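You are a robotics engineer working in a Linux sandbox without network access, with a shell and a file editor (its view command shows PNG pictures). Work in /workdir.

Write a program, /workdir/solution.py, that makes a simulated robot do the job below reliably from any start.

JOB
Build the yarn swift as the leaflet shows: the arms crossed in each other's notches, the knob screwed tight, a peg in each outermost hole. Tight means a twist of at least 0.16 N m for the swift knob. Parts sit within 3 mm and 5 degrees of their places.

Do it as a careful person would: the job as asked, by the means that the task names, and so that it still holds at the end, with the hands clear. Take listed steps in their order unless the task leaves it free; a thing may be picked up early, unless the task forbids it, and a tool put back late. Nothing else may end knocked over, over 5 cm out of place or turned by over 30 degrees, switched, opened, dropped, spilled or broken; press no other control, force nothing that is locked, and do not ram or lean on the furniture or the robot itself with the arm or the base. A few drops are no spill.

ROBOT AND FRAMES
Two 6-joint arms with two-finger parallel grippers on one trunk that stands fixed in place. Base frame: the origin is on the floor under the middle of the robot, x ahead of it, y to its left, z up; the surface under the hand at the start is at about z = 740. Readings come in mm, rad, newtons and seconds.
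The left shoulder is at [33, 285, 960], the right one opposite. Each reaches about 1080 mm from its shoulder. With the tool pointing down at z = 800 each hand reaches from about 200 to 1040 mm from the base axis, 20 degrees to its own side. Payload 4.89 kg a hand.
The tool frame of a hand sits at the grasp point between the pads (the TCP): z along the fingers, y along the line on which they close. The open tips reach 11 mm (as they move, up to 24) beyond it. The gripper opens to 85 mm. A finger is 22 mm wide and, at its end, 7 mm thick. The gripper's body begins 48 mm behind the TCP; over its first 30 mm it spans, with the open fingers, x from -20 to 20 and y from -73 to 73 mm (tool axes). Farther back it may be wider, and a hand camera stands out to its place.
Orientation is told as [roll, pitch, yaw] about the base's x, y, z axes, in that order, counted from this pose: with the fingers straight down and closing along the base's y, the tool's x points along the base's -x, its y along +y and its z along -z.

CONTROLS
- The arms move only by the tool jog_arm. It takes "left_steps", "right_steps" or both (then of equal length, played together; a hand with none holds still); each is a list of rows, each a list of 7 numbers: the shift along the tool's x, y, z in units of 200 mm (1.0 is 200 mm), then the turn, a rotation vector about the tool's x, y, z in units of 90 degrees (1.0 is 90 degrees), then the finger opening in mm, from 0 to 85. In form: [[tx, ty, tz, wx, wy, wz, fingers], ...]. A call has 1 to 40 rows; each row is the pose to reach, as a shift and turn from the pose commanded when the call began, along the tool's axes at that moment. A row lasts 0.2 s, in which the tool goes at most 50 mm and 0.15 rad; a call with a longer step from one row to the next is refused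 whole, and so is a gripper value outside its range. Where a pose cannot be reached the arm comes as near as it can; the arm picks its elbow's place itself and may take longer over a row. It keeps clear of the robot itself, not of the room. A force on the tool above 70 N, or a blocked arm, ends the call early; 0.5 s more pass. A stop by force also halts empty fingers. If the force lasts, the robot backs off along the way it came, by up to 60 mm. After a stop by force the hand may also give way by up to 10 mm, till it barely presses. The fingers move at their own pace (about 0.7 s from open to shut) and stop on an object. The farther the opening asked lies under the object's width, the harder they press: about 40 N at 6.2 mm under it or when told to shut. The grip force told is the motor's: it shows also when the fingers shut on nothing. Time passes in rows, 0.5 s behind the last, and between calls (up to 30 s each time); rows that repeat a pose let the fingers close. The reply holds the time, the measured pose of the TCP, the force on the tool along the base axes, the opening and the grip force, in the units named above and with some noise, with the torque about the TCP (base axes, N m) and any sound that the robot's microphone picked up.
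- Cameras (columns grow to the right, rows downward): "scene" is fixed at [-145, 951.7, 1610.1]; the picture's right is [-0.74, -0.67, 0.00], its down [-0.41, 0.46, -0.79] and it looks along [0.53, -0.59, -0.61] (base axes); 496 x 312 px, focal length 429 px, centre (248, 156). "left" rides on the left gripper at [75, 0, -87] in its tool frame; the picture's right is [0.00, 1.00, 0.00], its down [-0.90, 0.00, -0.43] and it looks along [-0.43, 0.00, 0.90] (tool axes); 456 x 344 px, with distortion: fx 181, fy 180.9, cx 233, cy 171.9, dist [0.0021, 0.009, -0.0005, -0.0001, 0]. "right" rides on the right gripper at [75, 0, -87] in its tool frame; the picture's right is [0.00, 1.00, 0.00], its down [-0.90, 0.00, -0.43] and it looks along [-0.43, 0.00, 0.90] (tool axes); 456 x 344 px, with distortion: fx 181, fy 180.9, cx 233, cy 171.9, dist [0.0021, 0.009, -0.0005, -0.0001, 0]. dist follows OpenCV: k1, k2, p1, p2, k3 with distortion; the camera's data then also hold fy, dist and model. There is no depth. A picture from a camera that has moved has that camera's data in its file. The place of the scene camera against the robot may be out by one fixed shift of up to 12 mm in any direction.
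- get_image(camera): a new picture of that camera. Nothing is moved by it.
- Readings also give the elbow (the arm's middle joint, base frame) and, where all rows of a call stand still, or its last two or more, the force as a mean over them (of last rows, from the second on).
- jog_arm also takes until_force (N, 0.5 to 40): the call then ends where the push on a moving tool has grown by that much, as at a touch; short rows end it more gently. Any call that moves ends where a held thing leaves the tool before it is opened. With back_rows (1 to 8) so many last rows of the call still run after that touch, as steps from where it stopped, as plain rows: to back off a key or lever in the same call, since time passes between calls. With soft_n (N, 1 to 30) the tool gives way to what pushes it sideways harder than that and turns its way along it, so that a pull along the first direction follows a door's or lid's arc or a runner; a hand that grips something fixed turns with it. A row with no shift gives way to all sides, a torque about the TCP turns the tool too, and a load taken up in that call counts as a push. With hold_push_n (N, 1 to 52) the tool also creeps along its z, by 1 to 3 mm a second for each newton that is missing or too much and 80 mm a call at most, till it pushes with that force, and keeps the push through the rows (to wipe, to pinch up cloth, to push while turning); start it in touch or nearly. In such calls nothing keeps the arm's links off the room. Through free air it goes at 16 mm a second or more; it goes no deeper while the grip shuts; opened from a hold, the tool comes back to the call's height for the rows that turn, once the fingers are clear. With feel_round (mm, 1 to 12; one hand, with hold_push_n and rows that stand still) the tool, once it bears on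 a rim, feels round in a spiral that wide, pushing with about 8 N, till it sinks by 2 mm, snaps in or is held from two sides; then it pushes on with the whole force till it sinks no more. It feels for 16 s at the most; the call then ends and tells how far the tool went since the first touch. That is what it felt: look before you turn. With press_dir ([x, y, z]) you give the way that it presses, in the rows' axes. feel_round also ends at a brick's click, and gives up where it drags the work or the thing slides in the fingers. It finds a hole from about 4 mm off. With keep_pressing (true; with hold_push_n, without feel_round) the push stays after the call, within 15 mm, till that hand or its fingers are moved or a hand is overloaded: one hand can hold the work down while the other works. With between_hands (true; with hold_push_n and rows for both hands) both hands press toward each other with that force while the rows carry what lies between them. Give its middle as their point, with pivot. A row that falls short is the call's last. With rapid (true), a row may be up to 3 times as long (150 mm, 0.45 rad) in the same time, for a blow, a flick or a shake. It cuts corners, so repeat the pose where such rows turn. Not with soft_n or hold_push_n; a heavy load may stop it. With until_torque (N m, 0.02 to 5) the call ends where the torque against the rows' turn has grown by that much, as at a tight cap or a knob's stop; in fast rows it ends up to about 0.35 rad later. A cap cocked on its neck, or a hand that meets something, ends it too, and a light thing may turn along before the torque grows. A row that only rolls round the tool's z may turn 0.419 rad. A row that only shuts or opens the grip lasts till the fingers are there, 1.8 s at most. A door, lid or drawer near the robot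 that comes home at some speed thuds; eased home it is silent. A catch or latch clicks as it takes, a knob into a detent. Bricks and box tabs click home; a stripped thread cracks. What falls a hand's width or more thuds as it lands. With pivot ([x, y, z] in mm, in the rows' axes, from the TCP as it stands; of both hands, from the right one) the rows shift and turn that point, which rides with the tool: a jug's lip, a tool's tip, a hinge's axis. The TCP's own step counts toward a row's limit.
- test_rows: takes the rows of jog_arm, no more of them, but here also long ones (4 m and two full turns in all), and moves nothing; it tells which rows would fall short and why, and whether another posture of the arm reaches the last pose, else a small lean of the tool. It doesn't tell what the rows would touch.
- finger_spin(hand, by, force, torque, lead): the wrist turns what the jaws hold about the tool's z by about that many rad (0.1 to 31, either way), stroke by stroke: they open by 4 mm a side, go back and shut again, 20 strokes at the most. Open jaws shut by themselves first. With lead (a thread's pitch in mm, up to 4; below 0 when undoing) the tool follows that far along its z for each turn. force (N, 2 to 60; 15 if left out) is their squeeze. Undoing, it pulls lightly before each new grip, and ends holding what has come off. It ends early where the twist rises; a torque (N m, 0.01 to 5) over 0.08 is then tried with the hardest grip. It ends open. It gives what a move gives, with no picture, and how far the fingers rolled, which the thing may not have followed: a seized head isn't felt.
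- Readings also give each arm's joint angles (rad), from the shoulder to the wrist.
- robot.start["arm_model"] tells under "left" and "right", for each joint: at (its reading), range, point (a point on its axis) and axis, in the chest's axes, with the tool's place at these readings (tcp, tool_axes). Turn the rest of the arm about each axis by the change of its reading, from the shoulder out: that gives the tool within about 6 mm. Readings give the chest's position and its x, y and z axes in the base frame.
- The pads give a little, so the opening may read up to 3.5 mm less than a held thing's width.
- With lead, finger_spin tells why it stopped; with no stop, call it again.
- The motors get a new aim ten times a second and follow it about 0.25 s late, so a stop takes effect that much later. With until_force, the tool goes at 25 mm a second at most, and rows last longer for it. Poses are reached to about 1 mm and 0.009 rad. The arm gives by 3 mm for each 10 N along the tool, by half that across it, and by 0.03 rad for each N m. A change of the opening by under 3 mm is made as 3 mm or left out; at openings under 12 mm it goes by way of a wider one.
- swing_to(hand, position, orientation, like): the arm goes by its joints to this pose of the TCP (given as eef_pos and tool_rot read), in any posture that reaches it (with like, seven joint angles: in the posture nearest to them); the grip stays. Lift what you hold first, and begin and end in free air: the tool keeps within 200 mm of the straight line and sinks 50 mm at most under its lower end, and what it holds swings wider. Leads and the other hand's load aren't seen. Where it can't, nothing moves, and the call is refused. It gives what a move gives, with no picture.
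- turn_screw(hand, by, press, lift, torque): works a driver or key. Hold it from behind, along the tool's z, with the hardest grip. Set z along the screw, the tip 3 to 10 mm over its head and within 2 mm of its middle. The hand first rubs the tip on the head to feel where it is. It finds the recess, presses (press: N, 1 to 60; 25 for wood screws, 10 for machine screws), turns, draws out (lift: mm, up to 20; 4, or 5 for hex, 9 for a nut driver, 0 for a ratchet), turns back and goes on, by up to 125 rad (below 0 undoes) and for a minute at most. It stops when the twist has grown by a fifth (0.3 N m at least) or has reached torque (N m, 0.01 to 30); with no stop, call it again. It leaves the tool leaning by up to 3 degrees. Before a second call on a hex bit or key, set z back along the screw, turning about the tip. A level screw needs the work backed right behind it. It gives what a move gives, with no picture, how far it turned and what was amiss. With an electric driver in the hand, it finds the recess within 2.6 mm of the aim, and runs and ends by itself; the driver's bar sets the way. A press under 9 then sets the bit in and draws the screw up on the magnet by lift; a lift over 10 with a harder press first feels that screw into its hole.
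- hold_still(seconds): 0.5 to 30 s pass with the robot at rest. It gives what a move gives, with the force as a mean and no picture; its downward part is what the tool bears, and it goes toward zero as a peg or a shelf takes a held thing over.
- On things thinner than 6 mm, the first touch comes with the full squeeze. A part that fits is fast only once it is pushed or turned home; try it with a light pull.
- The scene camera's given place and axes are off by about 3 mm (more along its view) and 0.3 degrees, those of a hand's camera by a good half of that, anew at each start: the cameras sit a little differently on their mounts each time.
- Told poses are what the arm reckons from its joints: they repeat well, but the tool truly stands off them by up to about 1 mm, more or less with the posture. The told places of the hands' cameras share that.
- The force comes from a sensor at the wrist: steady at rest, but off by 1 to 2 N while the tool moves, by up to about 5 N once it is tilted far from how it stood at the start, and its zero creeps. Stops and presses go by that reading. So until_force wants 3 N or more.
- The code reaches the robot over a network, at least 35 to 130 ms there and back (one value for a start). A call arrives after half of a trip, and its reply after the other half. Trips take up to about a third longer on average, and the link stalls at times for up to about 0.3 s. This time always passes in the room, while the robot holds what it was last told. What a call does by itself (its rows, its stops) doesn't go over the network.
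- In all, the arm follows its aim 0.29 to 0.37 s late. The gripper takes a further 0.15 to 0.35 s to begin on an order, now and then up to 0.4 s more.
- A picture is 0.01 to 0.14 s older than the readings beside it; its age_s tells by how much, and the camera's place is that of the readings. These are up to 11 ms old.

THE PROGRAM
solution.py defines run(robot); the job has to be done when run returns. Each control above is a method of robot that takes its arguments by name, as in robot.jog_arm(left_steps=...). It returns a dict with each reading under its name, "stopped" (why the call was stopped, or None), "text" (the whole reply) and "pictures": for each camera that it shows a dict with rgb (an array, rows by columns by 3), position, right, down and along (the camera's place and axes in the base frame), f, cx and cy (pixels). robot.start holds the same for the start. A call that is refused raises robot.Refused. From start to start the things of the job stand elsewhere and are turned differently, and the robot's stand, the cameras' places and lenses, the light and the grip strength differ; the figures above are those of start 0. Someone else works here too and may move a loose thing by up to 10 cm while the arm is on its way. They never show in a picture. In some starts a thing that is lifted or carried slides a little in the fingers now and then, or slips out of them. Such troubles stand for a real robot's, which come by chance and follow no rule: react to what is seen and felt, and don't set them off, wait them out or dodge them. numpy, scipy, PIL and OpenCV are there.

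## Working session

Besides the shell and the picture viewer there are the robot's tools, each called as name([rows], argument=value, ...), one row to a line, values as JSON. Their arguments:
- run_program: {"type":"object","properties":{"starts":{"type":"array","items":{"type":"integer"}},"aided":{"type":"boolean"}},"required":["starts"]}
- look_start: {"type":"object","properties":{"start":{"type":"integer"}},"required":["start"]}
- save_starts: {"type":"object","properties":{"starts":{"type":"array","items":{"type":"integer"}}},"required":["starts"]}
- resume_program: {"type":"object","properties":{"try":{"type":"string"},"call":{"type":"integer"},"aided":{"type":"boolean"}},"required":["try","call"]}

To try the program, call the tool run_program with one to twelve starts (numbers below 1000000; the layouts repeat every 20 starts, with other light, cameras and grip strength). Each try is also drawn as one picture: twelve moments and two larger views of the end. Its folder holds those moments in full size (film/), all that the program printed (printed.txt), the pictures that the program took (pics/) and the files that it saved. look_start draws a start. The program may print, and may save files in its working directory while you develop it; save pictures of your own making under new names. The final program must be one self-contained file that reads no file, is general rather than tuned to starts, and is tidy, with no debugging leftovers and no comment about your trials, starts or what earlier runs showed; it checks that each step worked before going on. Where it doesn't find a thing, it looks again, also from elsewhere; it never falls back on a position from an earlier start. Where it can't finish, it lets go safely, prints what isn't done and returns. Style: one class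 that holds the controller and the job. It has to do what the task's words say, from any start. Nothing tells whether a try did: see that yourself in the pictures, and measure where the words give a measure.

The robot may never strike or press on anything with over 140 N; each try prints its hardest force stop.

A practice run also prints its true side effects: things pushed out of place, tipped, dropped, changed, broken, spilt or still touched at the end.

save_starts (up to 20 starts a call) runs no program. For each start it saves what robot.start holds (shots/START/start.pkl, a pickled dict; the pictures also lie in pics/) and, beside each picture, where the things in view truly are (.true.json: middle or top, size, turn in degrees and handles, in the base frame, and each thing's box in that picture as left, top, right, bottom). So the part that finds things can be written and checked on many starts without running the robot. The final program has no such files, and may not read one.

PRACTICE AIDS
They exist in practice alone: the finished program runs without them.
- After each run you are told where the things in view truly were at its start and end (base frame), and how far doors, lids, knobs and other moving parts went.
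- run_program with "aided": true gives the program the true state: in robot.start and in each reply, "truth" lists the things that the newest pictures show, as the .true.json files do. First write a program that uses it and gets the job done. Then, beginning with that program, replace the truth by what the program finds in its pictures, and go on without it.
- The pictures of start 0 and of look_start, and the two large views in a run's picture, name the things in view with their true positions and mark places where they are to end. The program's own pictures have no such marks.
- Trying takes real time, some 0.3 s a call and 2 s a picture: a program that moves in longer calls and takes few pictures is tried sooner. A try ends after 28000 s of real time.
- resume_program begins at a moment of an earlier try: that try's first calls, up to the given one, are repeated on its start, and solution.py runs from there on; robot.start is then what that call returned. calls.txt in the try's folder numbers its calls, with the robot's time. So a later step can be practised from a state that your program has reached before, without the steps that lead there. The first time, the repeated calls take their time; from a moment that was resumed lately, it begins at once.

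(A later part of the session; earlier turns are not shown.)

```bash
cd /workdir; sed -n 1,420p src/c_job.py
```

```text
# ---------------------------------------------------------------- the job

HANDS = ("left", "right")
ARM_BASES = {"left": np.array([60.0, 420.0]), "right": np.array([60.0, -420.0])}
REACH = 860
WRIST_LIMIT = 2.25
WRIST_YAWS = np.radians(np.arange(-120, 121, 15))
UPRIGHT = ("foot", "block")
ARMS = ("lower", "upper")
PEGS = tuple(f"peg {number}" for number in range(4))
SEATS = {"bush": 45, "lower": 57, "upper": 57, "washer": 75, "knob": 88.5}
STEPS = ("foot", *SEATS, "tightening", *PEGS, "last look")
SPINDLE_TOP = 93
KNOB_HOME = 81
THREAD_PITCH = 1.25
KNOB_TORQUE = 0.24
PEG_RADIUS = 160
PEG_DEPTH = 16
GREATEST_LEAN = 0.8
PASSING_OFFSET = -50
TRIES = 8


class Setback(Exception):
    """Something went wrong that a new attempt may mend."""


def usual_hand(name):
    return "left" if name in ("foot", *ARMS) else "right"


def other_hand(hand):
    return HANDS[1 - HANDS.index(hand)]


def downward(x, y, z, yaw=0.0, pitch=0.0):
    """A tool pose with the fingers down; a positive pitch raises the camera's side."""
    return level(x, y, z, yaw) @ DOWN @ pose_of(turn=(0, pitch, 0))


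def raised(pose, height):
    return pose_of(UP * height) @ pose


def descent(pose):
    """The last part of the way straight down to a pose."""
    return [raised(pose, height) for height in (45, 30, 15, 0)]


def distance(one, other):
    return np.linalg.norm(one[:3, 3] - other[:3, 3])


def lean_of(name, held):
    """How far the underside of a held thing is turned from the fingers' direction toward the camera."""
    return np.arctan(-held[2, 0] / held[0, 0]) if name in ARMS else np.arctan2(-held[0, 2], -held[2, 2])


def quarters_of(pose):
    """By how many quarter turns an arm is rolled about its length."""
    return round(np.arctan2(pose[2, 1], pose[2, 2]) / (np.pi / 2))


def arm_grasp(quarters, offset, flip):
    """In an arm's own frame, a tool pose on the side that is on top when it is rolled so far."""
    shape = SHAPES["lower"]
    upright = pose_of(shape.middle, (-quarters * np.pi / 2, 0, 0))
    return upright @ level(0, 0, 0, flip) @ pose_of((offset, 0, shape.depth + 6 * (quarters % 2))) @ DOWN


def proper_offset(name, quarters):
    """Where along its length an arm is held to be seated or, if it is rolled, to be passed over."""
    return PASSING_OFFSET if quarters else SHAPES[name].hold[0]


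def misplacement(name, held):
    """How far from the proper place along its length an arm is held."""
    return abs(held[0, 3] - proper_offset(name, quarters_of(DOWN @ held))) if name in ARMS else 0.0


def between(start, end, share):
    """A pose on the way; the wrist goes round by way of its middle position."""
    first, last = (inverse(level(*pose[:3, 3], yaw_of(pose))) @ pose for pose in (start, end))
    lean = first @ pose_of(turn=share * turn_of(inverse(first) @ last))
    return level(*(start + share * (end - start))[:3, 3], yaw_of(start) + share * (yaw_of(end) - yaw_of(start))) @ lean


def path(poses, stride, turn):
    """Evenly spaced poses along straight lines through the given ones."""
    steps = []
    for start, end in zip(poses, poses[1:]):
        level_turn = abs(yaw_of(end) - yaw_of(start))
        lean = np.linalg.norm(turn_of(inverse(level(0, 0, 0, yaw_of(end) - yaw_of(start)) @ start) @ end))
        count = int(np.ceil(max(distance(start, end) / stride, 1.1 * np.hypot(level_turn, lean) / turn) - 1e-6))
        steps += [between(start, end, (k + 1) / count) for k in range(count)]
    return steps or [poses[-1]]


def gap(points, pose, boxes):
    """The least distance from the points to boxes that are given in the frame of a pose."""
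    local = place(inverse(pose), points)[:, None]
    outside = np.maximum(boxes[..., 0] - local, local - boxes[..., 1]).clip(0)
    return np.sqrt((outside ** 2).sum(-1).min(initial=1e6))


def tips_height(tool, width):
    return place(tool, lattice((-11, 11), (-width / 2, width / 2), [fingertip(width)]))[:, 2].min()


class SwiftBuilder:
    def __init__(self, robot):
        self.robot, self.reading = robot, robot.start
        self.aim = {hand: self.measured(hand) for hand in HANDS}
        self.opening = dict.fromkeys(HANDS, 85.0)
        self.told_mount = {hand: inverse(self.aim[hand]) @ camera_pose(robot.start["pictures"][hand]) for hand in HANDS}
        self.mount = dict(self.told_mount)
        self.calibrated = set()
        self.load = dict.fromkeys(HANDS)
        self.at = {}
        self.astray = set()
        self.done = set()
        self.table = self.clutter = self.direction = None
        self.holes = {}

    # ---- moving

    def measured(self, hand):
        pose = pose_of(self.reading[hand + "_eef_pos"])
        pose[:3, :3] = Rotation.from_euler("xyz", self.reading[hand + "_tool_rot"]).as_matrix()
        return pose @ DOWN

    def rows(self, hand, poses):
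        """The rows that lead through the poses; their turns go on past a half turn without a jump."""
        rows, turn = [], np.zeros(3)
        for pose in poses:
            shift, last = inverse(self.aim[hand]) @ pose, turn
            turn = turn_of(shift)
            if turn @ last < -4:
                turn *= 1 - 2 * np.pi / np.linalg.norm(turn)
            rows.append(np.r_[shift[:3, 3] / 200, turn / (np.pi / 2), self.opening[hand]].tolist())
        return {hand + "_steps": rows}

    def move(self, hand, *poses, opening=None, stride=45, **options):
        """Moves a hand straight through the poses. Returns whether it got there."""
        if opening is not None:
            self.opening[hand] = opening
        steps = path([self.aim[hand], *poses], stride, 0.145) + [poses[-1]] if poses else [self.aim[hand]]
        for first in range(0, len(steps), 40):
            batch = steps[first:first + 40]
            self.reading = self.robot.jog_arm(**self.rows(hand, batch), **options)
            now = self.measured(hand)
            arrived = not self.reading["stopped"] and distance(now, batch[-1]) < 6
            self.aim[hand] = between(batch[-1], now, 0.35 if poses and not options else 0) if arrived else now
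            self.check_hold(hand)
            if not arrived:
                return False
        return True

    def holds(self, hand, width):
        return "left the tool" not in (self.reading["stopped"] or "") and abs(self.reading[hand + "_opening"] - width + 1) < 4

    def check_hold(self, hand):
        load = self.load[hand]
        if load and not self.holds(hand, load.width):
            self.load[hand], self.at[load.name] = None, self.aim[hand] @ load.pose
            self.astray.add(load.name)
            raise Setback(f"the {load.name} is not in the fingers")

    def feel(self, hand, pose, force):
        """Moves gently to a pose and returns how far short of it something was touched."""
        self.move(hand, pose, stride=5, until_force=force)
        return distance(self.measured(hand), pose)

    def follows(self, hand, poses):
        """Whether the arm can take the hand through these poses."""
        steps = path([self.aim[hand], *poses], 300, 0.9)
        return "fall short" not in self.robot.test_rows(**self.rows(hand, steps))["text"]

    def reaches(self, hand, pose, above=0):
        """Whether the hand can come down to a pose from that far above it."""
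        if abs(yaw_of(pose)) > WRIST_LIMIT or np.linalg.norm(place(pose, (0, 0, -140))[:2] - ARM_BASES[hand]) > REACH + 60:
            return False
        self.make_way(hand)
        start = self.aim[hand]
        return self.follows(hand, [raised(start, max(0, min(pose[2, 3] + above, 920) - start[2, 3])), raised(pose, above), pose])

    def obstacles(self, *ignored):
        return np.vstack([place(pose, shape_of(name).bulk) for name, pose in self.at.items()
                          if name not in ignored and name not in self.astray] + [np.zeros((1, 3))])

    def clearance(self, hand, poses, points, opening=None):
        """How near the gripper and its load come to the points at any of the poses."""
        boxes, load, least = gripper_boxes(self.opening[hand] if opening is None else opening), self.load[hand], 100.0
        if load:
            boxes, bulk = gripper_boxes(load.width), shape_of(load.name).bulk
            hull = np.stack([bulk.min(0), bulk.max(0)], -1)[None]
        for pose in poses:
            near = points[np.linalg.norm(points[:, :2] - pose[:2, 3], axis=1) < 330]
            least = min(least, gap(near, pose, boxes), gap(near, pose @ load.pose, hull) if load else least)
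        return least

    def headroom(self, hand, pose):
        """How far the finger tips and the load are above the table at a pose."""
        load = self.load[hand]
        lowest = place(pose @ load.pose, shape_of(load.name).bulk)[:, 2].min() if load else np.inf
        return min(lowest, tips_height(pose, load.width if load else self.opening[hand])) - TABLE

    def route(self, hand, goal):
        """The lowest way to a pose that keeps clear of all that is known: up, across and down."""
        start, points, ways = self.aim[hand], self.obstacles(), []
        if np.linalg.norm((goal - start)[:2, 3]) + 100 * np.linalg.norm(turn_of(inverse(start) @ goal)) < 6:
            return [goal]
        low, high = sorted((start[2, 3], goal[2, 3]))
        for height in np.r_[np.arange(high, max(high + 1, 1090), 20), np.arange(high - 20, low, -20)]:
            first, last = (raised(pose, max(0, height - pose[2, 3])) for pose in (start, goal))
            turned, moved = last.copy(), first.copy()
            turned[:3, 3], moved[:3, 3] = first[:3, 3], last[:3, 3]
            for across in ([first, last], [first, turned, last], [first, moved, last]):
                steps = path(across, 20, 0.1)
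                room = min(self.clearance(hand, steps, points), *(self.headroom(hand, step) for step in steps))
                if room <= 14:
                    ways.append((room, across + [goal]))
                elif self.follows(hand, across + [goal]):
                    return across + [goal]
        for room, way in sorted(ways, key=lambda way: -way[0]):
            if room > 1 and self.follows(hand, way):
                return way
        raise Setback(f"the {hand} hand has no clear way")

    def travel(self, hand, goal, opening=None):
        self.make_way(hand)
        if not self.move(hand, *self.route(hand, goal), opening=opening):
            raise Setback(f"the {hand} hand was held up on its way")

    def park(self, hand):
        rest = downward(330, ARM_BASES[hand][1] * 1.45, 1040)
        if distance(self.aim[hand], rest) > 20:
            self.move(hand, *self.route(hand, rest))

    def make_way(self, hand):
        self.park(other_hand(hand))

    def choose(self, hand, poses, points, above, costs=0.0, opening=None):
        """Of several tool poses, one in reach with room round it that takes little turning, and that room."""
        room = np.array([self.clearance(hand, descent(pose), points, opening) for pose in poses])
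        turning = np.array([abs(yaw_of(pose) - yaw_of(self.aim[hand])) + abs(yaw_of(pose)) for pose in poses])
        for index in np.argsort(costs + 1.5 * turning - np.minimum(room, 30) + 20 * (6 - room).clip(0) + 500 * (room < 1))[:90]:
            if self.reaches(hand, poses[index], above):
                return poses[index], room[index]
        raise Setback(f"a place is out of the {hand} hand's reach")

    # ---- seeing

    def look(self, hand):
        picture = self.robot.get_image(camera=hand)["pictures"][hand]
        return make_view(picture, self.measured(hand), self.mount[hand], self.reading[hand + "_opening"])

    def without(self, view, names):
        for name in set(names) & set(self.at) - self.astray:
            view = masked(view, shape_of(name).pieces, self.at[name])
        return view

    def survey(self, rows=(430, 640), height=1100):
        """Pictures of the whole table from both hands."""
        views = []
        for hand in HANDS:
            self.move(hand, raised(self.aim[hand], max(0, 1040 - self.aim[hand][2, 3])))
        for x in rows:
            for hand, y in sorted((("left", 250), ("right", -280)), key=lambda stand: abs(self.aim[stand[0]][1, 3] - stand[1] * 2), reverse=True):
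                self.move(hand, downward(x, y, height), opening=85)
                views.append(self.look(hand))
        return views

    def circle(self, hand, x, y, stations):
        """Pictures of a place from all round; a station is a yaw, a height and a step toward the camera."""
        views = []
        for yaw, height, step in stations:
            goals = (downward(x, y, TABLE + height + extra, yaw) @ pose_of((step, 0, 0)) for extra in (0, 40, 80))
            goal = next((goal for goal in goals if self.clearance(hand, [goal], self.obstacles(), 85) > 10), None)
            if goal is not None and self.reaches(hand, goal):
                self.travel(hand, goal, opening=85)
                views.append(self.look(hand))
        return views

    def inset(self, points):
        """How far inside the table's edges the points lie."""
        return -(points[..., :2] @ self.table[:, :2].T + self.table[:, 2]).max(-1)

    def spot(self, views, name, middle=(600, 0), span=(400, 680), z=TABLE, avoid=(), false_leads=()):
        """The best match for a thing on the table: its rough pose and the score."""
        shape = shape_of(name)
        pattern = block_pattern(SOCKETS[[PEGS.index(peg) for peg in self.in_block()]]) if name == "block" and self.in_block() else shape.pattern
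        found = match(views, pattern, shape.yaws, middle, np.array(span), z, cell=2.0 if shape.spacing < 2 else 3.0)
        score = found.score.ravel() - (self.inset(found.places) < 5)
        if "leaflet" in self.at:
            behind = place(inverse(self.at["leaflet"]), found.places)
            score -= np.where(np.abs(behind[:, 1]) < 220, 1.0, 0.003 * behind[:, 0]) * (behind[:, 0] > 0)
        for other in set(avoid) & set(self.at):
            score -= (np.abs(place(inverse(self.at[other]), found.places)[:, :2]) < (shape_of(other).bulk[:, 0].max(), 28)).all(1)
        for lead in false_leads:
            score -= np.linalg.norm(found.places[:, :2] - lead, axis=1) < 50
        best = score.argmax()
        return Record(pose=level(*found.places[best], found.yaw.ravel()[best]), score=score[best])

    def take_stock(self):
        """Finds the table and everything on it, from further places too if something is missing."""
        views, xs, ys = [], np.arange(150, 1100, 5.0), np.arange(-900, 900, 5.0)
        places = lattice(xs, ys, [TABLE])[:, :2]
        for rows, height in (((430, 640), 1100), ((530, 740), 1060), ((360, 600), 1140)):
            views += self.survey(rows, height)
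            bare = np.max([chart([view], "table", TABLE, xs, ys)[0] for view in views], axis=0) > 0.5
            solid = cv2.morphologyEx(bare.astype(np.uint8), cv2.MORPH_OPEN, np.ones((7, 7)))
            self.table, self.at, missing = ConvexHull(places[solid.ravel() > 0]).equations, {}, []
            for name in ("leaflet", "foot", *ARMS, "block", "board", "bush", "washer", "knob"):
                found = self.spot(views, name, z=TABLE + 16 * (name == "washer"), avoid={"upper": ["lower"], "board": ["block"]}.get(name, ()))
                if found.score > 0.5:
                    self.at[name] = found.pose
                elif name != "board":
                    missing.append(name)
            if not missing:
                break
        else:
            raise Setback("not found: " + ", ".join(missing))
        self.at.update({peg: self.socket(peg) for peg in PEGS})
        if np.less(*(max(notch_depth(view, self.at[name]) for view in views) for name in ARMS)):
            self.at["lower"], self.at["upper"] = self.at["upper"], self.at["lower"]
        covered = places[~bare.ravel()]
        self.clutter = covered[cKDTree(self.obstacles()[:, :2]).query(covered)[0] > 20]

    def socket(self, peg):
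        return level(*place(self.at["block"], (SOCKETS[PEGS.index(peg)], 0, 7)))

    def in_block(self):
        return [peg for peg in PEGS if peg in self.at and peg not in self.astray and distance(self.at[peg], self.socket(peg)) < 5]

    def note(self, name, pose):
        """Keeps a thing's new pose; what stands on it goes along."""
        riders = self.in_block() if name == "block" else self.done & set(self.at) - {name} if name == "foot" else []
        if name == "block":
            pose = pose @ level(0, 0, 0, np.pi * round((yaw_of(self.at[name]) - yaw_of(pose)) / np.pi))
        if name == "foot":
            pose = level(*pose[:2, 3], TABLE)
        for rider in riders:
            self.at[rider] = pose @ inverse(self.at[name]) @ self.at[rider]
        self.at[name] = pose
        self.astray.discard(name)

    def in_front_of(self, name, z):
        """The things that may hide a thing whose underside is at this height, or be taken for it."""
        if name == "block":
            return self.in_block() + list(self.cross())
        alike = ARMS if name in ARMS else PEGS if name in PEGS else ()
        above = [part for part in self.done if part in self.at and self.at[part][2, 3] > z + 3]
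        return {*alike, *above} - {name}

    def measure(self, view, name):
        """Fits a thing that is about where it was to a view. Returns whether it is there."""
        shape, pose = shape_of(name), self.at[name]
        view = self.without(view, self.in_front_of(name, place(pose, shape.bulk)[:, 2].min()))
        flat = name not in UPRIGHT and tilt_of(pose) < 0.02 and pose[2, 3] < TABLE + 17
        spread = (4, 4, 4 * flat, 0, 0, 0.04)
        shifts = (0, -8, 8) if name in ARMS else (0,)
        found = best_fit([view], shape, [pose @ pose_of((shift, 0, 0)) for shift in shifts], spread, 7)
        print(name, "measured", np.round(found.pose[:3, 3], 1), round(found.quality, 2))
        if found.quality < shape.quality:
            return False
        if flat:
            pose, eye = found.pose, view.camera[:3, 3]
            support = min((TABLE, TABLE + 8, TABLE + 16), key=lambda z: abs(z - pose[2, 3]))
            pose[:3, 3] += (pose[:3, 3] - eye) * (support - pose[2, 3]) / (pose[2, 3] - eye[2])
            found = fit([view], shape, pose, (2, 2, 0, 0, 0, 0.04), 3)
        self.note(name, found.pose)
        return True

    def afloat(self, name, pose):
        """Whether a thing at this pose would be sunk in the table or have nothing to rest on."""
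        bulk = place(pose, shape_of(name).bulk)
        height = bulk[:, 2].min() - TABLE
        return height < -5 or height > 6 and cKDTree(self.obstacles(name)).query(bulk)[0].min() > 9

    def leads(self, views, name, heights, *area, **options):
        """For each height at which a thing may lie, the views of what is there and its best match; best first."""
        leads = []
        for z in TABLE + np.array((0,) if name in UPRIGHT else heights):
            clear = [self.without(view, self.in_front_of(name, z)) for view in views]
            leads.append(Record(views=clear, **vars(self.spot(clear, name, *area, z, **options))))
        return sorted(leads, key=lambda lead: -lead.score)

    def identify(self, views, name, near):
        """The best fit for a thing close to a place, however it lies and whatever it lies on."""
        shape, fits = shape_of(name), []
        shifts = (0, -12, 12, -24, 24) if name in ARMS else (0, -5, 5) if name in PEGS else (0,)
        for lead in self.leads(views, name, (0, 9, 18, 36, 57, 66, 75), near, 60)[:3]:
            if name in UPRIGHT:
                fits += [fit([view], shape, lead.pose, (4, 4, 0, 0, 0, 0.05), 6) for view in lead.views]
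                continue
            for tilt in shape.tilts:
                turns = [0] if np.sin(tilt) < 0.1 else (0, np.pi) if name in ARMS + PEGS else np.arange(12) * np.pi / 6
                for turn, shift, lean in product(turns, shifts, (0, 0.15)):
                    found = fit(lead.views, shape, resting(shape, lead.pose @ level(shift, 0, 0, turn), tilt), (4, 4, 4, lean, lean, 0.15), 6)
                    found.quality -= 0.07 * (lean > 0) + 0.25 * self.afloat(name, found.pose)
                    fits.append(found)
        found = max(fits, key=lambda found: found.quality)
        print(name, "identified", np.round(found.pose[:3, 3], 1), np.round(found.pose[:3, 2], 2), round(found.quality, 2))
        return found

    def search(self, name):
        """Looks for a thing that has left its place: round there, under the cross, and all over the table."""
        self.astray.add(name)
        last = self.at[name][:2, 3]
        for stage in ("near", "table", "under"):
            hand = self.nearest_hand(last)
            if stage == "under" and (name == "foot" or not self.turn_cross(hand, lambda turn: 40 * min(abs(turn), 0.5))):
                break
            views = self.survey((360, 540, 720)) if stage == "table" else self.circle(hand, *last, [(0, 280, 30), (1.2, 280, 30)])
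            if views and stage == "near" and self.mounted_arms():
                self.find_arm(views[-1], self.mounted_arms()[-1])
            area, false_leads = ((600, 0), (400, 680)) if stage == "table" else (last, 240), []
```

```bash
cd /workdir; sed -n 420,700p src/c_job.py
```

```text
            area, false_leads = ((600, 0), (400, 680)) if stage == "table" else (last, 240), []
            while views and len(false_leads) < (4 if stage == "table" else 2):
                lead = self.leads(views, name, (0, 18, 72), *area, false_leads=false_leads)[0]
                print(name, "searched", stage, np.round(lead.pose[:3, 3]), round(float(lead.score), 2))
                if lead.score < (0.25 if stage == "table" else 0.45):
                    break
                near, height = lead.pose[:2, 3], 200 if name in ARMS else 150
                close = self.circle(self.nearest_hand(near), *near, [(yaw, height, 0) for yaw in (1.8, 0, -1.8)])
                found = self.identify(close or views, name, near)
                if found.quality > 0.8 * shape_of(name).quality:
                    return self.note(name, found.pose)
                false_leads.append(near)
            if name in PEGS and shows_peg(views, self.socket(name)):
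                return self.note(name, self.socket(name))
        raise Setback(f"the {name} was not found")

    def nearest_hand(self, xy):
        """A calibrated hand that can look at a place."""
        return min(self.calibrated or HANDS, key=lambda hand: np.linalg.norm(xy - ARM_BASES[hand]))

    def calibrate(self, hand):
        """Finds how the hand's camera really sits, from views of the foot's rim all round."""
        shape = SHAPES["foot"]
        self.locate(hand, "foot")
        x, y, _ = self.at["foot"][:3, 3]
        views = self.circle(hand, x, y, ((0, 135, 0), (-1.7, 135, 0), (-1.7, 250, -30), (1.7, 250, 40), (1.7, 135, 0)))
        if len(views) < 3:
            raise Setback(f"the {hand} hand cannot go round the foot")
        edges = [find_edges(view, shape, fit([view], shape, self.at["foot"], (5, 5, 3, 0, 0, 0), 8).pose, 2) for view in views]

        def mount(change):
            return self.told_mount[hand] @ pose_of(change[:3], change[3:6])

        def residuals(change):
            for edge in edges:
                edge.view.camera = edge.view.tool @ mount(change)
            return np.concatenate([misses(edge, level(x + change[6], y + change[7], TABLE)) - change[8] for edge in edges])

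        change, spread = np.zeros(9), np.array([2, 2, 3, 0.004, 0.004, 0.004, 5, 5, 0.2])
        weight = 0.1 * np.concatenate([edge.weight for edge in edges])
        for tolerance in (5, 1.5):
            change = solve(residuals, weight, spread, change, tolerance)
        if np.percentile(np.abs(residuals(change)), 75) > 0.8:
            raise Setback(f"the {hand} camera's views of the foot do not agree")
        self.mount[hand] = mount(change)
        self.calibrated.add(hand)
        self.note("foot", level(x + change[6], y + change[7], TABLE))

    def find_foot(self, view):
        """Measures the foot in a view. Returns whether it is about where it was."""
        found = fit([self.without(view, self.in_front_of("foot", TABLE))], SHAPES["foot"], self.at["foot"], (3, 3, 0, 0, 0, 0), 6)
        print("foot seen", np.round(found.pose[:2, 3], 1), round(found.quality, 2))
        if found.quality < SHAPES["foot"].quality:
            return False
        self.note("foot", found.pose)
        return True

    def find_arm(self, view, name):
        """Measures how far an arm on the spindle has turned. Returns whether it was made out."""
        view = self.without(view, self.done - {"foot", "bush", name})
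        hub = level(*self.at["foot"][:2, 3], TABLE + SEATS[name], yaw_of(self.at[name]))
        widest = 45 if "upper" in self.done else 90
        for turn in sorted(np.radians(np.arange(-widest, widest, 3)), key=abs):
            found = fit([view], SHAPES[name], hub @ level(0, 0, 0, turn), (0.7, 0.7, 0.4, 0.003, 0.006, 0.05), 6)
            if found.quality > 0.85 * SHAPES[name].quality:
                print(name, "seen", np.round((found.pose - hub)[:3, 3], 1), round(np.degrees(yaw_of(inverse(hub) @ found.pose)), 1), round(found.quality, 2))
                self.at.update(self.cross(yaw_of(inverse(hub) @ found.pose)))
                self.at[name] = found.pose
                return True
        return False

    def mounted_arms(self):
        return [name for name in ARMS if name in self.done]

    def swing(self, turn):
        """The motion of a turn about the spindle."""
        hub = level(*self.at["foot"][:3, 3])
        return hub @ level(0, 0, 0, turn) @ inverse(hub)

    def cross(self, turn=0.0):
        """The poses that the arms on the spindle and their pegs would have after a turn."""
        return {part: self.swing(turn) @ self.at[part] for part in ARMS + PEGS if part in self.done}

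    def check_load(self, hand):
        """Finds where the load sits in the fingers. Returns the view without it."""
        view, load = self.look(hand), self.load[hand]
        shape, pads = shape_of(load.name), view.tool @ pose_of((0, 0, 15))
        pose = view.tool @ load.pose
        found = fit([view], shape, pose, (0.8, 1, 3, 0.003, 0.015, 0.003), 3, pads)
        slides = [pose_of((x, 0, z), (0, lean, 0)) for x, z in ((0, 0), (-3, 0), (3, 0), (0, 5)) for lean in (0, -0.1, 0.1)]
        slid = best_fit([view], shape, [pads @ slide @ inverse(pads) @ pose for slide in slides], (3, 1, 4, 0.06, 0.1, 0.01), 3, pads)
        print(load.name, "in hand", np.round((inverse(view.tool) @ found.pose)[:3, 3] - load.pose[:3, 3], 1), round(found.quality, 2),
              np.round((inverse(view.tool) @ slid.pose)[:3, 3] - load.pose[:3, 3], 1), np.round(np.degrees((inverse(view.tool) @ slid.pose)[:2, 2]), 1), round(slid.quality, 2))
        if slid.quality > found.quality + (0.025 if load.name in ARMS else 0.1):
            found = slid
        load.pose, load.quality = inverse(view.tool) @ found.pose, found.quality
        return masked(view, shape.pieces, found.pose)

    # ---- handling

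    def grasps(self, name):
        """The tool poses that would hold a thing where it lies."""
        pose, shape = self.at[name], shape_of(name)
        tilt, toward = tilt_of(pose), np.arctan2(pose[1, 2], pose[0, 2])
        if name in ARMS:
            offsets = (proper_offset(name, quarters_of(pose)), -70, 70, -100, 100)
            tools = [pose @ arm_grasp(quarters_of(pose), offset, flip) for offset in offsets for flip in (0, np.pi)]
            return [tool for tool in tools if abs(yaw_of(tool)) < WRIST_LIMIT]
        if np.sin(tilt) < 0.15:
            turns = [(yaw, pitch) for yaw in WRIST_YAWS for pitch in ((0, 0.12, 0.25, 0.45) if tilt < 1 else (0, GREATEST_LEAN))]
        else:
            turns = [(toward, min(tilt, GREATEST_LEAN)), (toward, min(tilt, 0.4)), (toward, 0),
                     (toward + np.pi, 0), (toward + np.pi, -min(tilt, 0.4))]
        floor = max(TABLE + 0.8, place(pose, shape.bulk)[:, 2].min() - 2.5)
        tools = [downward(*place(pose, shape.hold), *turn) @ pose_of((0, 0, -shape.depth)) for turn in turns]
        return [raised(tool, max(0, floor - tips_height(tool, shape.width))) for tool in tools]

    def best_grasp(self, hand, name, *ignored):
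        grasps, shape = self.grasps(name), shape_of(name)
        points = self.obstacles(name, *ignored)
        points = points[points[:, 2] > place(self.at[name], shape.bulk)[:, 2].min() + 2]
        holds = [inverse(grasp) @ self.at[name] for grasp in grasps]
        leans = np.array([abs(lean_of(name, held)) for held in holds])
        detours = np.array([(misplacement(name, held) > 10) * (40 + 0.3 * abs(held[0, 3])) for held in holds])
        return self.choose(hand, grasps, points, 100, 100 * np.minimum(leans, 0.3) + 60 * leans + detours, shape.width + 18)

    def hand_for(self, name):
        """The hand on the thing's usual side, or the other one if only that reaches it."""
        usual = usual_hand(name)
        return usual if any(self.reaches(usual, grasp, 100) for grasp in self.grasps(name)) else other_hand(usual)

    def locate(self, hand, name):
        """Measures a thing from above and then from close by. Returns the grasp that the hand ends over."""
        opening = shape_of(name).width + 18
        for _ in range(5):
            sought = "block" if name in self.in_block() else name
            for height in (130, 75 if name == "foot" else 62 if sought == "block" else 45):
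                grasp, room = self.best_grasp(hand, name)
                if room < 3 and height < 100 and self.uncover(hand, name):
                    break
                if room < 1 and height < 100:
                    raise Setback(f"there is no room to grasp the {name}")
                self.travel(hand, raised(grasp, height), opening)
                before = self.at[name]
                if not self.measure(self.look(hand), sought):
                    self.search(sought)
                    break
            else:
                if np.linalg.norm((before - self.at[name])[:2, 3]) < 5:
                    return min(self.grasps(name), key=lambda other: distance(grasp, other) + 200 * np.linalg.norm(turn_of(inverse(grasp) @ other)))
        raise Setback(f"the {name} could not be got at")

    def uncover(self, hand, name):
        """Turns the cross if that makes room to grasp a thing. Returns whether it did."""
        approaches = [descent(grasp) for grasp in self.grasps(name)]

        def room(turn):
            points = np.vstack([place(pose, shape_of(part).bulk) for part, pose in self.cross(turn).items()])
            return min(35, max(self.clearance(hand, poses, points, shape_of(name).width + 18) for poses in approaches))

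        return self.turn_cross(hand, room)

    def turn_cross(self, hand, merit):
        """Leads the cross round to the turn of most merit that nothing blocks. Returns whether it did."""
        arms = self.mounted_arms()
        if not arms:
            return False
        others, merits = cKDTree(self.obstacles(*self.done)), {0.0: merit(0.0) + 3}
        for side in (-1, 1):
            for turn in side * np.arange(0.1, 1.2, 0.1):
                if min(others.query(place(pose, shape_of(part).bulk))[0].min() for part, pose in self.cross(turn).items()) < 18:
                    break
                merits[turn] = merit(turn) - abs(turn)
        turn = max(merits, key=merits.get)
        print("turn cross", round(turn, 2), round(merits[0], 1), round(merits[turn], 1))
        if not turn:
            return False
        for _ in range(2):
            forks = [self.at[name] @ level(side * 80, 0, 0, flip) @ pose_of(UP * 29) @ DOWN
                     for name, side, flip in product(arms, (-1, 1), (0, np.pi))]
            strain = np.array([100.0 * (abs(yaw_of(fork) + turn) > WRIST_LIMIT) for fork in forks])
            fork, _ = self.choose(hand, forks, self.obstacles(*arms), 70, strain, 48)
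            self.travel(hand, raised(fork, 70), 48)
            self.find_swift(hand, self.look(hand), arms[-1])
        if self.feel(hand, fork, 4) < 3:
            self.move(hand, opening=33)
            self.move(hand, *(self.swing(share * turn) @ fork for share in np.linspace(0.1, 1, 10)), until_force=8)
            self.at.update(self.cross(yaw_of(self.aim[hand]) - yaw_of(fork)))
            self.move(hand, opening=48)
        self.move(hand, raised(self.aim[hand], 70))
        self.find_swift(hand, self.look(hand), arms[-1])
        return True

    def grip(self, hand, name, pose, grasp):
        """Feels its way into a grasp on a thing at a pose and shuts the fingers. Returns whether they hold it."""
        start, opening = self.aim[hand], self.opening[hand]
        if self.feel(hand, grasp, 6) < 3:
            self.move(hand, opening=0)
            held = inverse(grasp) @ pose
            held[::2, 3] = (inverse(self.measured(hand)) @ pose)[::2, 3]
            width = 18 if name in ARMS and quarters_of(DOWN @ held) % 2 else shape_of(name).width
            if self.holds(hand, width):
                self.load[hand] = Record(name=name, pose=held, width=width, quality=1.0)
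                return True
            self.move(hand, opening=opening)
        self.move(hand, start)
        return False

    def pick(self, hand, name):
        grasp = self.locate(hand, name)
        self.move(hand, raised(grasp, self.aim[hand][2, 3] - grasp[2, 3]))
        if not self.grip(hand, name, self.at[name], grasp):
            self.astray.add(name)
            raise Setback(f"the fingers did not get hold of the {name}")
        del self.at[name]
        self.move(hand, raised(self.aim[hand], 24), stride=8)
        if name in ARMS:
            self.draw_out(hand)

    def draw_out(self, hand):
        """Shifts the load level, out from under whatever is in the way of lifting it."""
        start, points = self.aim[hand], self.obstacles()
        needed = min(8, self.clearance(hand, [start], points) - 1)
        for shift in np.vstack([np.zeros(3), *(ring(radius, count=12) for radius in range(30, 241, 30))]):
            way = [pose_of(shift) @ start, pose_of(shift + 70 * UP) @ start]
            if self.clearance(hand, path([start, *way], 12, 1), points) > needed and self.follows(hand, way):
                print("draw out", shift.round())
                if shift.any():
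                    self.move(hand, way[0], stride=15)
                return

    def pass_over(self, giver):
        """Hands a rolled arm to the other hand, which takes it a quarter turn nearer to upright."""
        load, taker = self.load[giver], other_hand(giver)
        quarters, side = quarters_of(DOWN @ load.pose), np.sign(ARM_BASES[giver][1])
        taking = load.pose @ arm_grasp(quarters - np.sign(quarters), PASSING_OFFSET, np.pi * (load.pose[0, 0] < 0))
        roll = pose_of(turn=(np.copysign(np.pi / 4, taking[1, 2]), 0, 0))
        self.travel(giver, downward(480, -side * PASSING_OFFSET, TABLE + 200, -side * np.pi / 2) @ roll)
        tool, back = self.measured(giver), pose_of((0, 0, -70))
        if not (self.move(taker, *self.route(taker, tool @ taking @ back), opening=65)
                and self.grip(taker, load.name, tool @ load.pose, tool @ taking)):
            raise Setback(f"the {load.name} could not be passed over")
        self.load[giver] = None
        self.move(giver, opening=55)
        self.move(giver, tool @ back)

    def release(self, hand):
        load, self.load[hand] = self.load[hand], None
        self.at[load.name] = self.measured(hand) @ load.pose
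        self.move(hand, opening=shape_of(load.name).width + 18)
        self.move(hand, raised(self.aim[hand], 65))

    def free_room(self, sites, *ignored):
        """How far each of these places on the table is from all that stands there."""
        return cKDTree(np.vstack([self.clutter, self.obstacles(*ignored)[:, :2]])).query(sites)[0]

    def put_down(self, hand):
        """Lays the load on a free place, as nearly upright as the hand can lean; a peg goes back to the block."""
        load = self.load[hand]
        shape, lean = shape_of(load.name), lean_of(load.name, load.pose)
        if load.name in PEGS and abs(lean) < 0.5:
            goals = [self.socket(load.name) @ level(0, 0, 0, yaw) @ inverse(load.pose) for yaw in WRIST_YAWS]
            goal, _ = self.choose(hand, goals, self.obstacles("block"), 30)
        else:
            tilt = next((tilt for tilt in shape.tilts if abs(lean) - tilt < GREATEST_LEAN + 0.05), shape.tilts[-1])
            pitch = np.clip(np.copysign(tilt, lean) - lean, -0.5, GREATEST_LEAN)
            yaws = WRIST_YAWS[::2] if not tilt else (-0.5, 0, 0.5) if lean > 0 else (-2.1, 2.1)
            height = -self.headroom(hand, downward(0, 0, 0, 0, pitch))
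            sites = lattice(np.arange(320, 760, 30), np.arange(-510, 511, 30), [0])[:, :2]
            spans = np.array([np.linalg.norm(sites - ARM_BASES[user], axis=1) for user in (hand, usual_hand(load.name))])
            costs = ((110 - np.minimum(self.free_room(sites), self.inset(sites))).clip(0) + np.abs(spans - 540).max(0).clip(180) / 2
                     + 0.03 * np.linalg.norm(sites - self.aim[hand][:2, 3], axis=1))
            order = np.argsort(costs)[:25]
            aside = pose_of((-place(downward(0, 0, 0, 0, pitch) @ load.pose, shape.middle)[0], 0, 0))
            goals = [level(*sites[index], height, yaw) @ aside @ downward(0, 0, 0, 0, pitch) for index in order for yaw in yaws]
            goal, _ = self.choose(hand, goals, self.obstacles(), 30, np.repeat(costs[order], len(yaws)))
        self.travel(hand, raised(goal, 30))
        self.feel(hand, raised(goal, -2), 4)
        self.release(hand)
        if not (load.name in PEGS and abs(lean) < 0.5):
            self.astray.add(load.name)
```

```bash
cd /workdir; sed -n 700,975p src/c_job.py; cat dev/t_acc.py; cat dev/t_room.py
```

```text
            self.astray.add(load.name)

    # ---- the steps

    def plan(self, movable):
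        """Chooses the foot's place and the lower arm's direction so that the cross has room."""
        here = self.at["foot"][:2, 3]
        steps = np.arange(-260, 261, 10) if movable else [0]
        sites = here + lattice(steps, steps, [0])[:, :2]
        moves = np.linalg.norm(sites - here, axis=1)
        cost = (moves > 0) * (30 + 0.15 * moves + 4 * (100 - self.free_room(sites, "foot")).clip(0))
        cost += 4 * (np.linalg.norm(sites - ARM_BASES["left"], axis=1) - REACH + 50).clip(0)

        def crowding(name, margin, direction):
            points = place(self.at[name], shape_of(name).bulk)
            points = points[np.abs(points[:, 2] - TABLE - 60) < 10] if name == "leaflet" else points
            offset = np.unique(np.round(points[:, :2] / 10), axis=0) * 10 - sites[:, None]
            along, across = np.abs(offset @ direction), offset @ (-direction[1], direction[0])
            room = np.hypot((along - 165).clip(0), across).min(1)
            return (margin - room).clip(0) + 0.02 * (2 * margin - room).clip(0)

        def exposure(ends):
            overreach = np.linalg.norm(ends - ARM_BASES["right"], axis=1) - REACH + 10
            return 3 * overreach.clip(0) + 0.4 * (50 - self.inset(ends)).clip(0)

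        margins = {"leaflet": 55, "knob": 55, "washer": 55, **dict.fromkeys(PEGS, 65)}
        yaws = np.radians(np.arange(0, 180, 5))
        directions = np.c_[np.cos(yaws), np.sin(yaws)]
        bars = np.array([sum(2 * crowding(name, margin, direction) for name, margin in margins.items())
                         + sum(exposure(sites + side * PEG_RADIUS * direction) for side in (-1, 1)) for direction in directions])
        total = cost + bars + np.roll(bars, len(yaws) // 2, axis=0) + [3 * crowding("upper", 45, direction) for direction in directions]
        turn, site = np.unravel_index(total.argmin(), total.shape)
        print("plan", np.round(here), np.round(sites[site]), np.degrees(yaws[turn]), round(total.min(), 1))
        self.direction = yaws[turn]
        return sites[site]

    def stand_foot(self):
        """Calibrates both cameras on the foot and stands it where the cross has room."""
        for hand in HANDS:
            if hand not in self.calibrated:
                self.calibrate(hand)
            site = self.plan(movable=True)
            if np.linalg.norm(site - self.at["foot"][:2, 3]) > 5:
                carrier = "left" if hand == "left" else self.hand_for("foot")
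                self.pick(carrier, "foot")
                goals = [level(*site, TABLE, yaw) @ inverse(self.load[carrier].pose) for yaw in WRIST_YAWS]
                goal, _ = self.choose(carrier, goals, self.obstacles(), 20)
                self.travel(carrier, raised(goal, 16))
                self.feel(carrier, raised(goal, -1), 8)
                self.release(carrier)
                self.locate(carrier, "foot")

    def seat(self, name):
        """The pose that a part is to have on the swift."""
        if name in PEGS:
            carrier, side = self.holes[name]
            return level(*place(self.at[carrier], (side * PEG_RADIUS, 0, 18 - PEG_DEPTH)))
        yaw = self.direction if name == "lower" else yaw_of(self.at["lower"]) + np.pi / 2 if name == "upper" else 0
        return level(*self.at["foot"][:2, 3], TABLE + SEATS[name], yaw)

    def carrier(self, name):
        """The arm whose direction decides a part's seat, if any."""
        return self.holes[name][0] if name in PEGS else "lower" if name == "upper" else None

    def find_swift(self, hand, view, arm):
        """Measures the foot, and an arm on it if one is named; looks from higher up if they have moved."""
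        for attempt in range(3):
            foot_seen = self.find_foot(view)
            if self.find_arm(view, arm) if arm and (foot_seen or not attempt) else foot_seen:
                return
            self.move(hand, raised(self.aim[hand], max(0, 1000 - self.aim[hand][2, 3])))
            view = self.check_load(hand) if self.load[hand] else self.look(hand)
            rough = self.spot([view], "foot", self.at["foot"][:2, 3], 150)
            if rough.score > 0.3:
                self.note("foot", rough.pose)
        self.astray.add("foot")
        raise Setback("the swift is not where it was")

    def seatings(self, name, held):
        """The tool poses that would bring a held part to its seat."""
        if name in ARMS:
            return [self.seat(name) @ level(0, 0, 0, flip) @ inverse(held) for flip in (0, np.pi)]
        tool = self.seat(name) @ inverse(held)
        return [self.seat(name) @ level(0, 0, 0, yaw - yaw_of(tool)) @ inverse(held) for yaw in WRIST_YAWS]

    def hiding(self, tool):
        """A cost for a tool pose at a peg hole that grows as the gripper comes between the camera and the hub."""
        ahead = place(inverse(level(*tool[:3, 3], yaw_of(tool))), self.at["foot"][:3, 3])[0] / PEG_RADIUS
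        return 30 * max(ahead - 0.15, 0) + 4 * max(-ahead - 0.6, 0)

    def insert(self, hand):
        """Lowers the load onto its seat by touch, aiming anew by a picture for each try."""
        load = self.load[hand]
        name = load.name
        height = PEG_DEPTH + 9 if name in PEGS else SPINDLE_TOP + 6 - SEATS[name]
        force, allowed = (4, 3) if name in PEGS else (6, 2) if name == "knob" else (10, 4)
        nudges = [(0, 0), (0, 0), (1.2, 0), (-1.2, 0), (2.4, 0), (-2.4, 0), (0, 1), (0, -1)]
        for _ in range(12):
            goals = self.seatings(name, load.pose)
            costs = np.array([self.hiding(goal) for goal in goals]) if name in PEGS else 0.0
            goal, _ = self.choose(hand, goals, self.obstacles("foot", "bush", "washer", *ARMS * (name not in ARMS)), height, costs)
            self.travel(hand, raised(goal, height))
            view = self.check_load(hand)
            if load.quality < 0.8 * shape_of(name).quality:
                raise Setback(f"the {name} was not made out in the fingers")
            self.find_swift(hand, view, self.carrier(name))
            goal = min(self.seatings(name, load.pose), key=lambda pose: abs(yaw_of(pose) - yaw_of(goal)))
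            print("correction", np.round(raised(goal, height)[:3, 3] - self.aim[hand][:3, 3], 1))
            if distance(raised(goal, height), self.aim[hand]) > 5:
                continue
            goal = pose_of(place(level(0, 0, 0, yaw_of(goal)), (*nudges.pop(0), 0))) @ goal
            self.move(hand, raised(goal, height))
            for _ in range(1 if name in PEGS else 3):
                short = self.feel(hand, raised(goal, -1.5), force) - 1.5
                print("short", round(short, 1), self.reading[hand + "_ft_force"], bool(self.reading["stopped"]))
                if not allowed <= short < height - 11:
                    break
            if short < allowed and (name not in PEGS or self.in_hole(hand, name)):
                return
            self.move(hand, raised(self.aim[hand], height - short), stride=10)
            if not nudges:
                break
        raise Setback(f"the {name} would not go into its place")

    def in_hole(self, hand, peg):
        """Whether a lowered peg went into its hole rather than pushing the arm's end down."""
        carrier, side = self.holes[peg]
        view = self.without(self.look(hand), self.done - {"foot", "bush", carrier})
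        pose = view.tool @ self.load[hand].pose
        found = fit([masked(view, SHAPES["peg"].pieces, pose)], SHAPES[carrier], self.at[carrier], (0.7, 0.7, 0.4, 0.01, 0.03, 0.02), 6)
        offset = place(inverse(found.pose) @ pose, (0, 0, 0)) - (side * PEG_RADIUS, 0, 18 - PEG_DEPTH)
        print("in hole", np.round(offset, 1), round(found.quality, 2))
        return found.quality > 0.6 and np.linalg.norm(offset[:2]) < 4 and offset[2] < 6

    def count_pegs(self):
        """Looks which holes hold a peg; the pegs that are still to come get the other ones."""
        hand = self.nearest_hand(self.at["foot"][:2, 3])
        views = self.circle(hand, *self.at["foot"][:2, 3], [(yaw, 290, 0) for yaw in (1.3, -1.3, 0)])
        self.find_swift(hand, self.look(hand), "upper")
        filled = [self.holes[peg] for peg in PEGS if shows_peg(views, self.seat(peg))]
        print("pegs counted", len(filled))
        self.holes = dict(zip(PEGS, sorted(self.holes.values(), key=lambda hole: hole not in filled)))
        for peg in PEGS:
            if self.holes[peg] in filled:
                self.note(peg, self.seat(peg))
                self.done.add(peg)
            elif peg in self.done:
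                self.astray.add(peg)
                self.done.remove(peg)

    def sits(self, hand, name, height=None):
        """Checks in a picture, or a second one, that a part sits on its seat."""
        shape = shape_of(name)
        for turn in (0, 1.2):
            seat, yaw = self.seat(name), yaw_of(self.aim[hand])
            over = place(seat, shape.hold * UP + UP * (shape.depth + 65))
            goals = [downward(*over, wrapped(yaw + side * turn)) for side in (-1, 1)] + [downward(*over)]
            self.travel(hand, self.choose(hand, goals, self.obstacles(name), 0, np.array([0, 0, 30]))[0])
            view = self.look(hand)
            self.find_swift(hand, masked(view, shape.pieces, seat), self.carrier(name))
            seat = self.seat(name) if height is None else level(*seat[:2, 3], TABLE + height)
            found = fit([view], shape, seat, (1.5, 1.5, 3, 0.02, 0.02, 0.02), 4)
            offset = (found.pose - seat)[:3, 3]
            print(name, "sits", np.round(offset, 1), round(np.degrees(tilt_of(found.pose)), 1), round(found.quality, 2))
            if found.quality > 0.85 * shape.quality and np.linalg.norm(offset[:2]) < 3 and abs(offset[2]) < 3.6 and tilt_of(found.pose) < 0.08:
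                self.note(name, level(*seat[:3, 3], yaw_of(found.pose)))
                return True
        return False

    def add(self, name):
        """Fetches a part and puts it on its seat."""
        if name in self.astray:
            if np.linalg.norm((self.at[name] - self.seat(name))[:2, 3]) < 12 and self.sits(usual_hand(name), name):
                return
            self.search(name)
        if name == "lower":
            self.plan(movable=False)
        hand = self.hand_for(name)
        if name in PEGS:
            self.turn_cross(hand, lambda turn: -max(REACH, np.linalg.norm((self.swing(turn) @ self.seat(name))[:2, 3] - ARM_BASES[hand])))
        self.pick(hand, name)
        while name in ARMS and quarters_of(DOWN @ self.load[hand].pose) and misplacement(name, self.load[hand].pose) < 10:
            self.pass_over(hand)
            hand = other_hand(hand)
        held = self.load[hand].pose
        if misplacement(name, held) > 10 or not -0.3 < lean_of(name, held) < (GREATEST_LEAN + 0.1 if name in PEGS else 0.5):
            self.put_down(hand)
            raise Setback(f"the {name} had to be laid down for a better hold")
        self.insert(hand)
        self.release(hand)
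        if not self.sits(hand, name):
            self.astray.add(name)
            raise Setback(f"the {name} does not sit on its seat")

    def tighten(self):
        """Screws the knob down till the twist rises, and checks that it has gone home."""
        hand, shape = "right", SHAPES["knob"]
        x, y, z = self.at["knob"][:3, 3]
        grip = shape.hold[2] + shape.depth
        self.travel(hand, downward(x, y, z + grip + 40), shape.width + 18)
        self.feel(hand, downward(x, y, z + grip), 6)
        rolled = 0.0
        while rolled < 50:
            self.reading = self.robot.finger_spin(hand=hand, by=8.4 if rolled < 30 else 4.2, force=15, torque=KNOB_TORQUE, lead=THREAD_PITCH)
            self.aim[hand], self.opening[hand] = self.measured(hand), self.reading[hand + "_opening"]
            rolled += self.reading["fingers rolled"]
            reason = self.reading["stopped"] or ""
            print("spin", round(rolled, 1), self.reading[hand + "_eef_pos"], self.reading[hand + "_tool_rot"], reason)
            if reason:
                break
            height = max(z - rolled * THREAD_PITCH / (2 * np.pi), TABLE + KNOB_HOME)
            self.move(hand, downward(x, y, height + grip, yaw_of(self.aim[hand])))
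        self.move(hand, opening=shape.width + 18)
        self.move(hand, raised(self.aim[hand], 65))
        if not self.sits(hand, "knob", KNOB_HOME):
            if not self.sits(hand, "knob", (KNOB_HOME + SEATS["knob"]) / 2 + 1):
                self.done.remove("knob")
                self.astray.add("knob")
            raise Setback("the knob has not gone home")
        if "torque asked" not in reason:
            raise Setback("the knob is not tight")
        self.find_swift(hand, self.look(hand), "upper")
        holes = [(carrier, side) for carrier in ARMS for side in (-1, 1)]
        holes.sort(key=lambda hole: -distance(self.at[hole[0]] @ pose_of((hole[1] * PEG_RADIUS, 0, 0)), self.at["block"]))
        self.holes = dict(zip(PEGS, holes))

    def do(self, step, again):
        for hand in HANDS:
            if self.load[hand]:
                self.put_down(hand)
        if self.clutter is None:
            self.take_stock()
        if "foot" in self.astray:
            self.search("foot")
        if step == "last look" or step in PEGS and again:
            self.count_pegs()
            if step != self.next_step():
                return
        if step == "foot":
            self.stand_foot()
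        elif step == "tightening":
            self.tighten()
        elif step != "last look":
            self.add(step)
        self.done.add(step)

    def next_step(self):
        return next((step for step in STEPS if step not in self.done), None)

    def build(self):
        tries = []
        while step := self.next_step():
            if tries.count(step) == TRIES:
                print("Stopped. Not done:", ", ".join(step for step in STEPS if step not in self.done))
                break
            try:
                self.do(step, step in tries)
            except (Setback, self.robot.Refused) as trouble:
                print("SETBACK", step, trouble)
            tries.append(step)
        for hand in HANDS:
            try:
                if self.load[hand]:
                    self.put_down(hand)
            except (Setback, self.robot.Refused):
                if self.load[hand]:
                    self.feel(hand, raised(self.aim[hand], -self.headroom(hand, self.aim[hand])), 4)
                    self.release(hand)
            self.park(hand)


def run(robot):
    SwiftBuilder(robot).build()
import sys; exec(open('/workdir/dev/tv.py').read())
import pickle
def gripper_boxes(opening):
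    half, tip = opening / 2, fingertip(opening)
    wide=62+opening/8
    boxes = [(-20, 20, -wide, wide, -78, -48), (-38, 38, -66, 66, -150, -66),
             (38, 100, -25, 25, -125, -70), (-65, 65, -65, 65, -400, -150)]
    for side in (-1, 1):
        for x, out, near, far in ((11, 8, 0, 10), (11, 15, 10, 36), (20, 33, 36, 70)):
            boxes.append((-x, x, *sorted((side * half, side * (half + out))), tip - far, tip - near))
    return np.array(boxes, float).reshape(-1, 3, 2)
for run,name in [('025_start62','washer'),('025_start66','washer'),('025_start114','washer'),('025_start113','knob'),('025_start67','peg 1'),('025_start115','peg 1'),('025_start79','peg 1')]:
    fs=sorted(glob.glob(f'/workdir/runs/{run}/s*_{name.replace(" ","")}.pkl'),key=lambda f:int(f.split('/')[-1][1:].split('_')[0]))
    b=SwiftBuilder.__new__(SwiftBuilder); vars(b).update(pickle.load(open(fs[2],'rb')))
    pose,shape=b.at[name],shape_of(name); toward=np.arctan2(pose[1,2],pose[0,2]); low=place(pose,shape.bulk)[:,2].min()
    G=[]
    if name in PEGS:
        for z,fl,p,dy in product((25,60,88),(0,np.pi),(-.45,0,.4,.8,1.0),(0,-.4,.4)): G.append(((0,0,z),toward+fl+dy,p,(z,round(fl),p,dy)))
    elif name=='knob':
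        for fl,p in product((0,np.pi),(-.45,0,.4,.8,1.)): G.append((shape.hold,toward+fl,p,(round(fl),p)))
    else:
        for y,p in product(np.radians(np.arange(-180,180,15)),(0,.25,.45,.8,1.0)): G.append((shape.hold,y,p,(round(np.degrees(y)),p)))
    others=cKDTree(b.obstacles(*b.done,name)); turns=[0.]
    for side in (-1,1):
        for t in side*np.arange(.1,1.2,.1):
            if min(others.query(place(P,shape_of(k).bulk))[0].min() for k,P in b.cross(t).items())<18: break
            turns.append(t)
    fixed=b.obstacles(name,*b.cross()); fixed=fixed[fixed[:,2]>low+2]
    res=[]
    for hold,y,p,tag in G:
        tool=downward(*place(pose,hold),y,p)@pose_of((0,0,-shape.depth)); tool=raised(tool,max(0,max(TABLE+.8,low-2.5)-tips_height(tool,shape.width)))
        for mode in ('vert','axial'):
            poses=descent(tool) if mode=='vert' else [tool@pose_of((0,0,-d)) for d in (0,20,40,60)]+[raised(tool@pose_of((0,0,-60)),30)]
            op=shape.width+10; r0=b.clearance('left',poses,fixed,op)
            if r0<1: continue
            r,t=max((b.clearance('left',poses,np.vstack([place(P,shape_of(k).bulk) for k,P in b.cross(t).items()]),op),t) for t in turns)
            res.append((round(min(r0,r),1),mode,tag,round(t,1),round(np.degrees(yaw_of(tool)))))
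    print(run,name,'turns',round(min(turns),1),round(max(turns),1),'r',np.linalg.norm(place(pose,shape.middle)[:2]-b.at['foot'][:2,3]).round())
    for mode in ('vert','axial'): print('   ',*[r for r in sorted(res,key=lambda r:-r[0]) if r[1]==mode][:4],sep='\n    ')
import sys; exec(open('/workdir/dev/tv.py').read())
import pickle
run,name=sys.argv[1:3]
fs=sorted(glob.glob(f'/workdir/runs/{run}/s*_{name.replace(" ","")}.pkl'),key=lambda f:int(f.split('/')[-1][1:].split('_')[0]))
st=pickle.load(open(fs[int(sys.argv[3]) if len(sys.argv)>3 else -1],'rb'))
b=SwiftBuilder.__new__(SwiftBuilder); vars(b).update(st)
print(run,name,b.at[name][:3,3].round(), b.at[name][:3,2].round(2), b.astray,'foot',b.at['foot'][:2,3].round(),'cross',round(np.degrees(yaw_of(b.at['upper']))),'board',b.at['board'][:2,3].round(),round(np.degrees(yaw_of(b.at['board']))))
rows=[]
for g in b.grasps(name):
    c={k: round(b.clearance('left', descent(g), (lambda q:q[q[:,2]>place(b.at[name],shape_of(name).bulk)[:,2].min()+2])(place(p, shape_of(k).bulk)), shape_of(name).width+18)) for k,p in b.at.items() if k!=name}
    rows.append((min(c.values()),np.round(g[:3,3]), round(np.degrees(yaw_of(g))),round(lean_of(name,inverse(g)@b.at[name]),2),{k:v for k,v in c.items() if v<20}))
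for r in sorted(rows,key=lambda r:-r[0])[:6]: print(*r)
```

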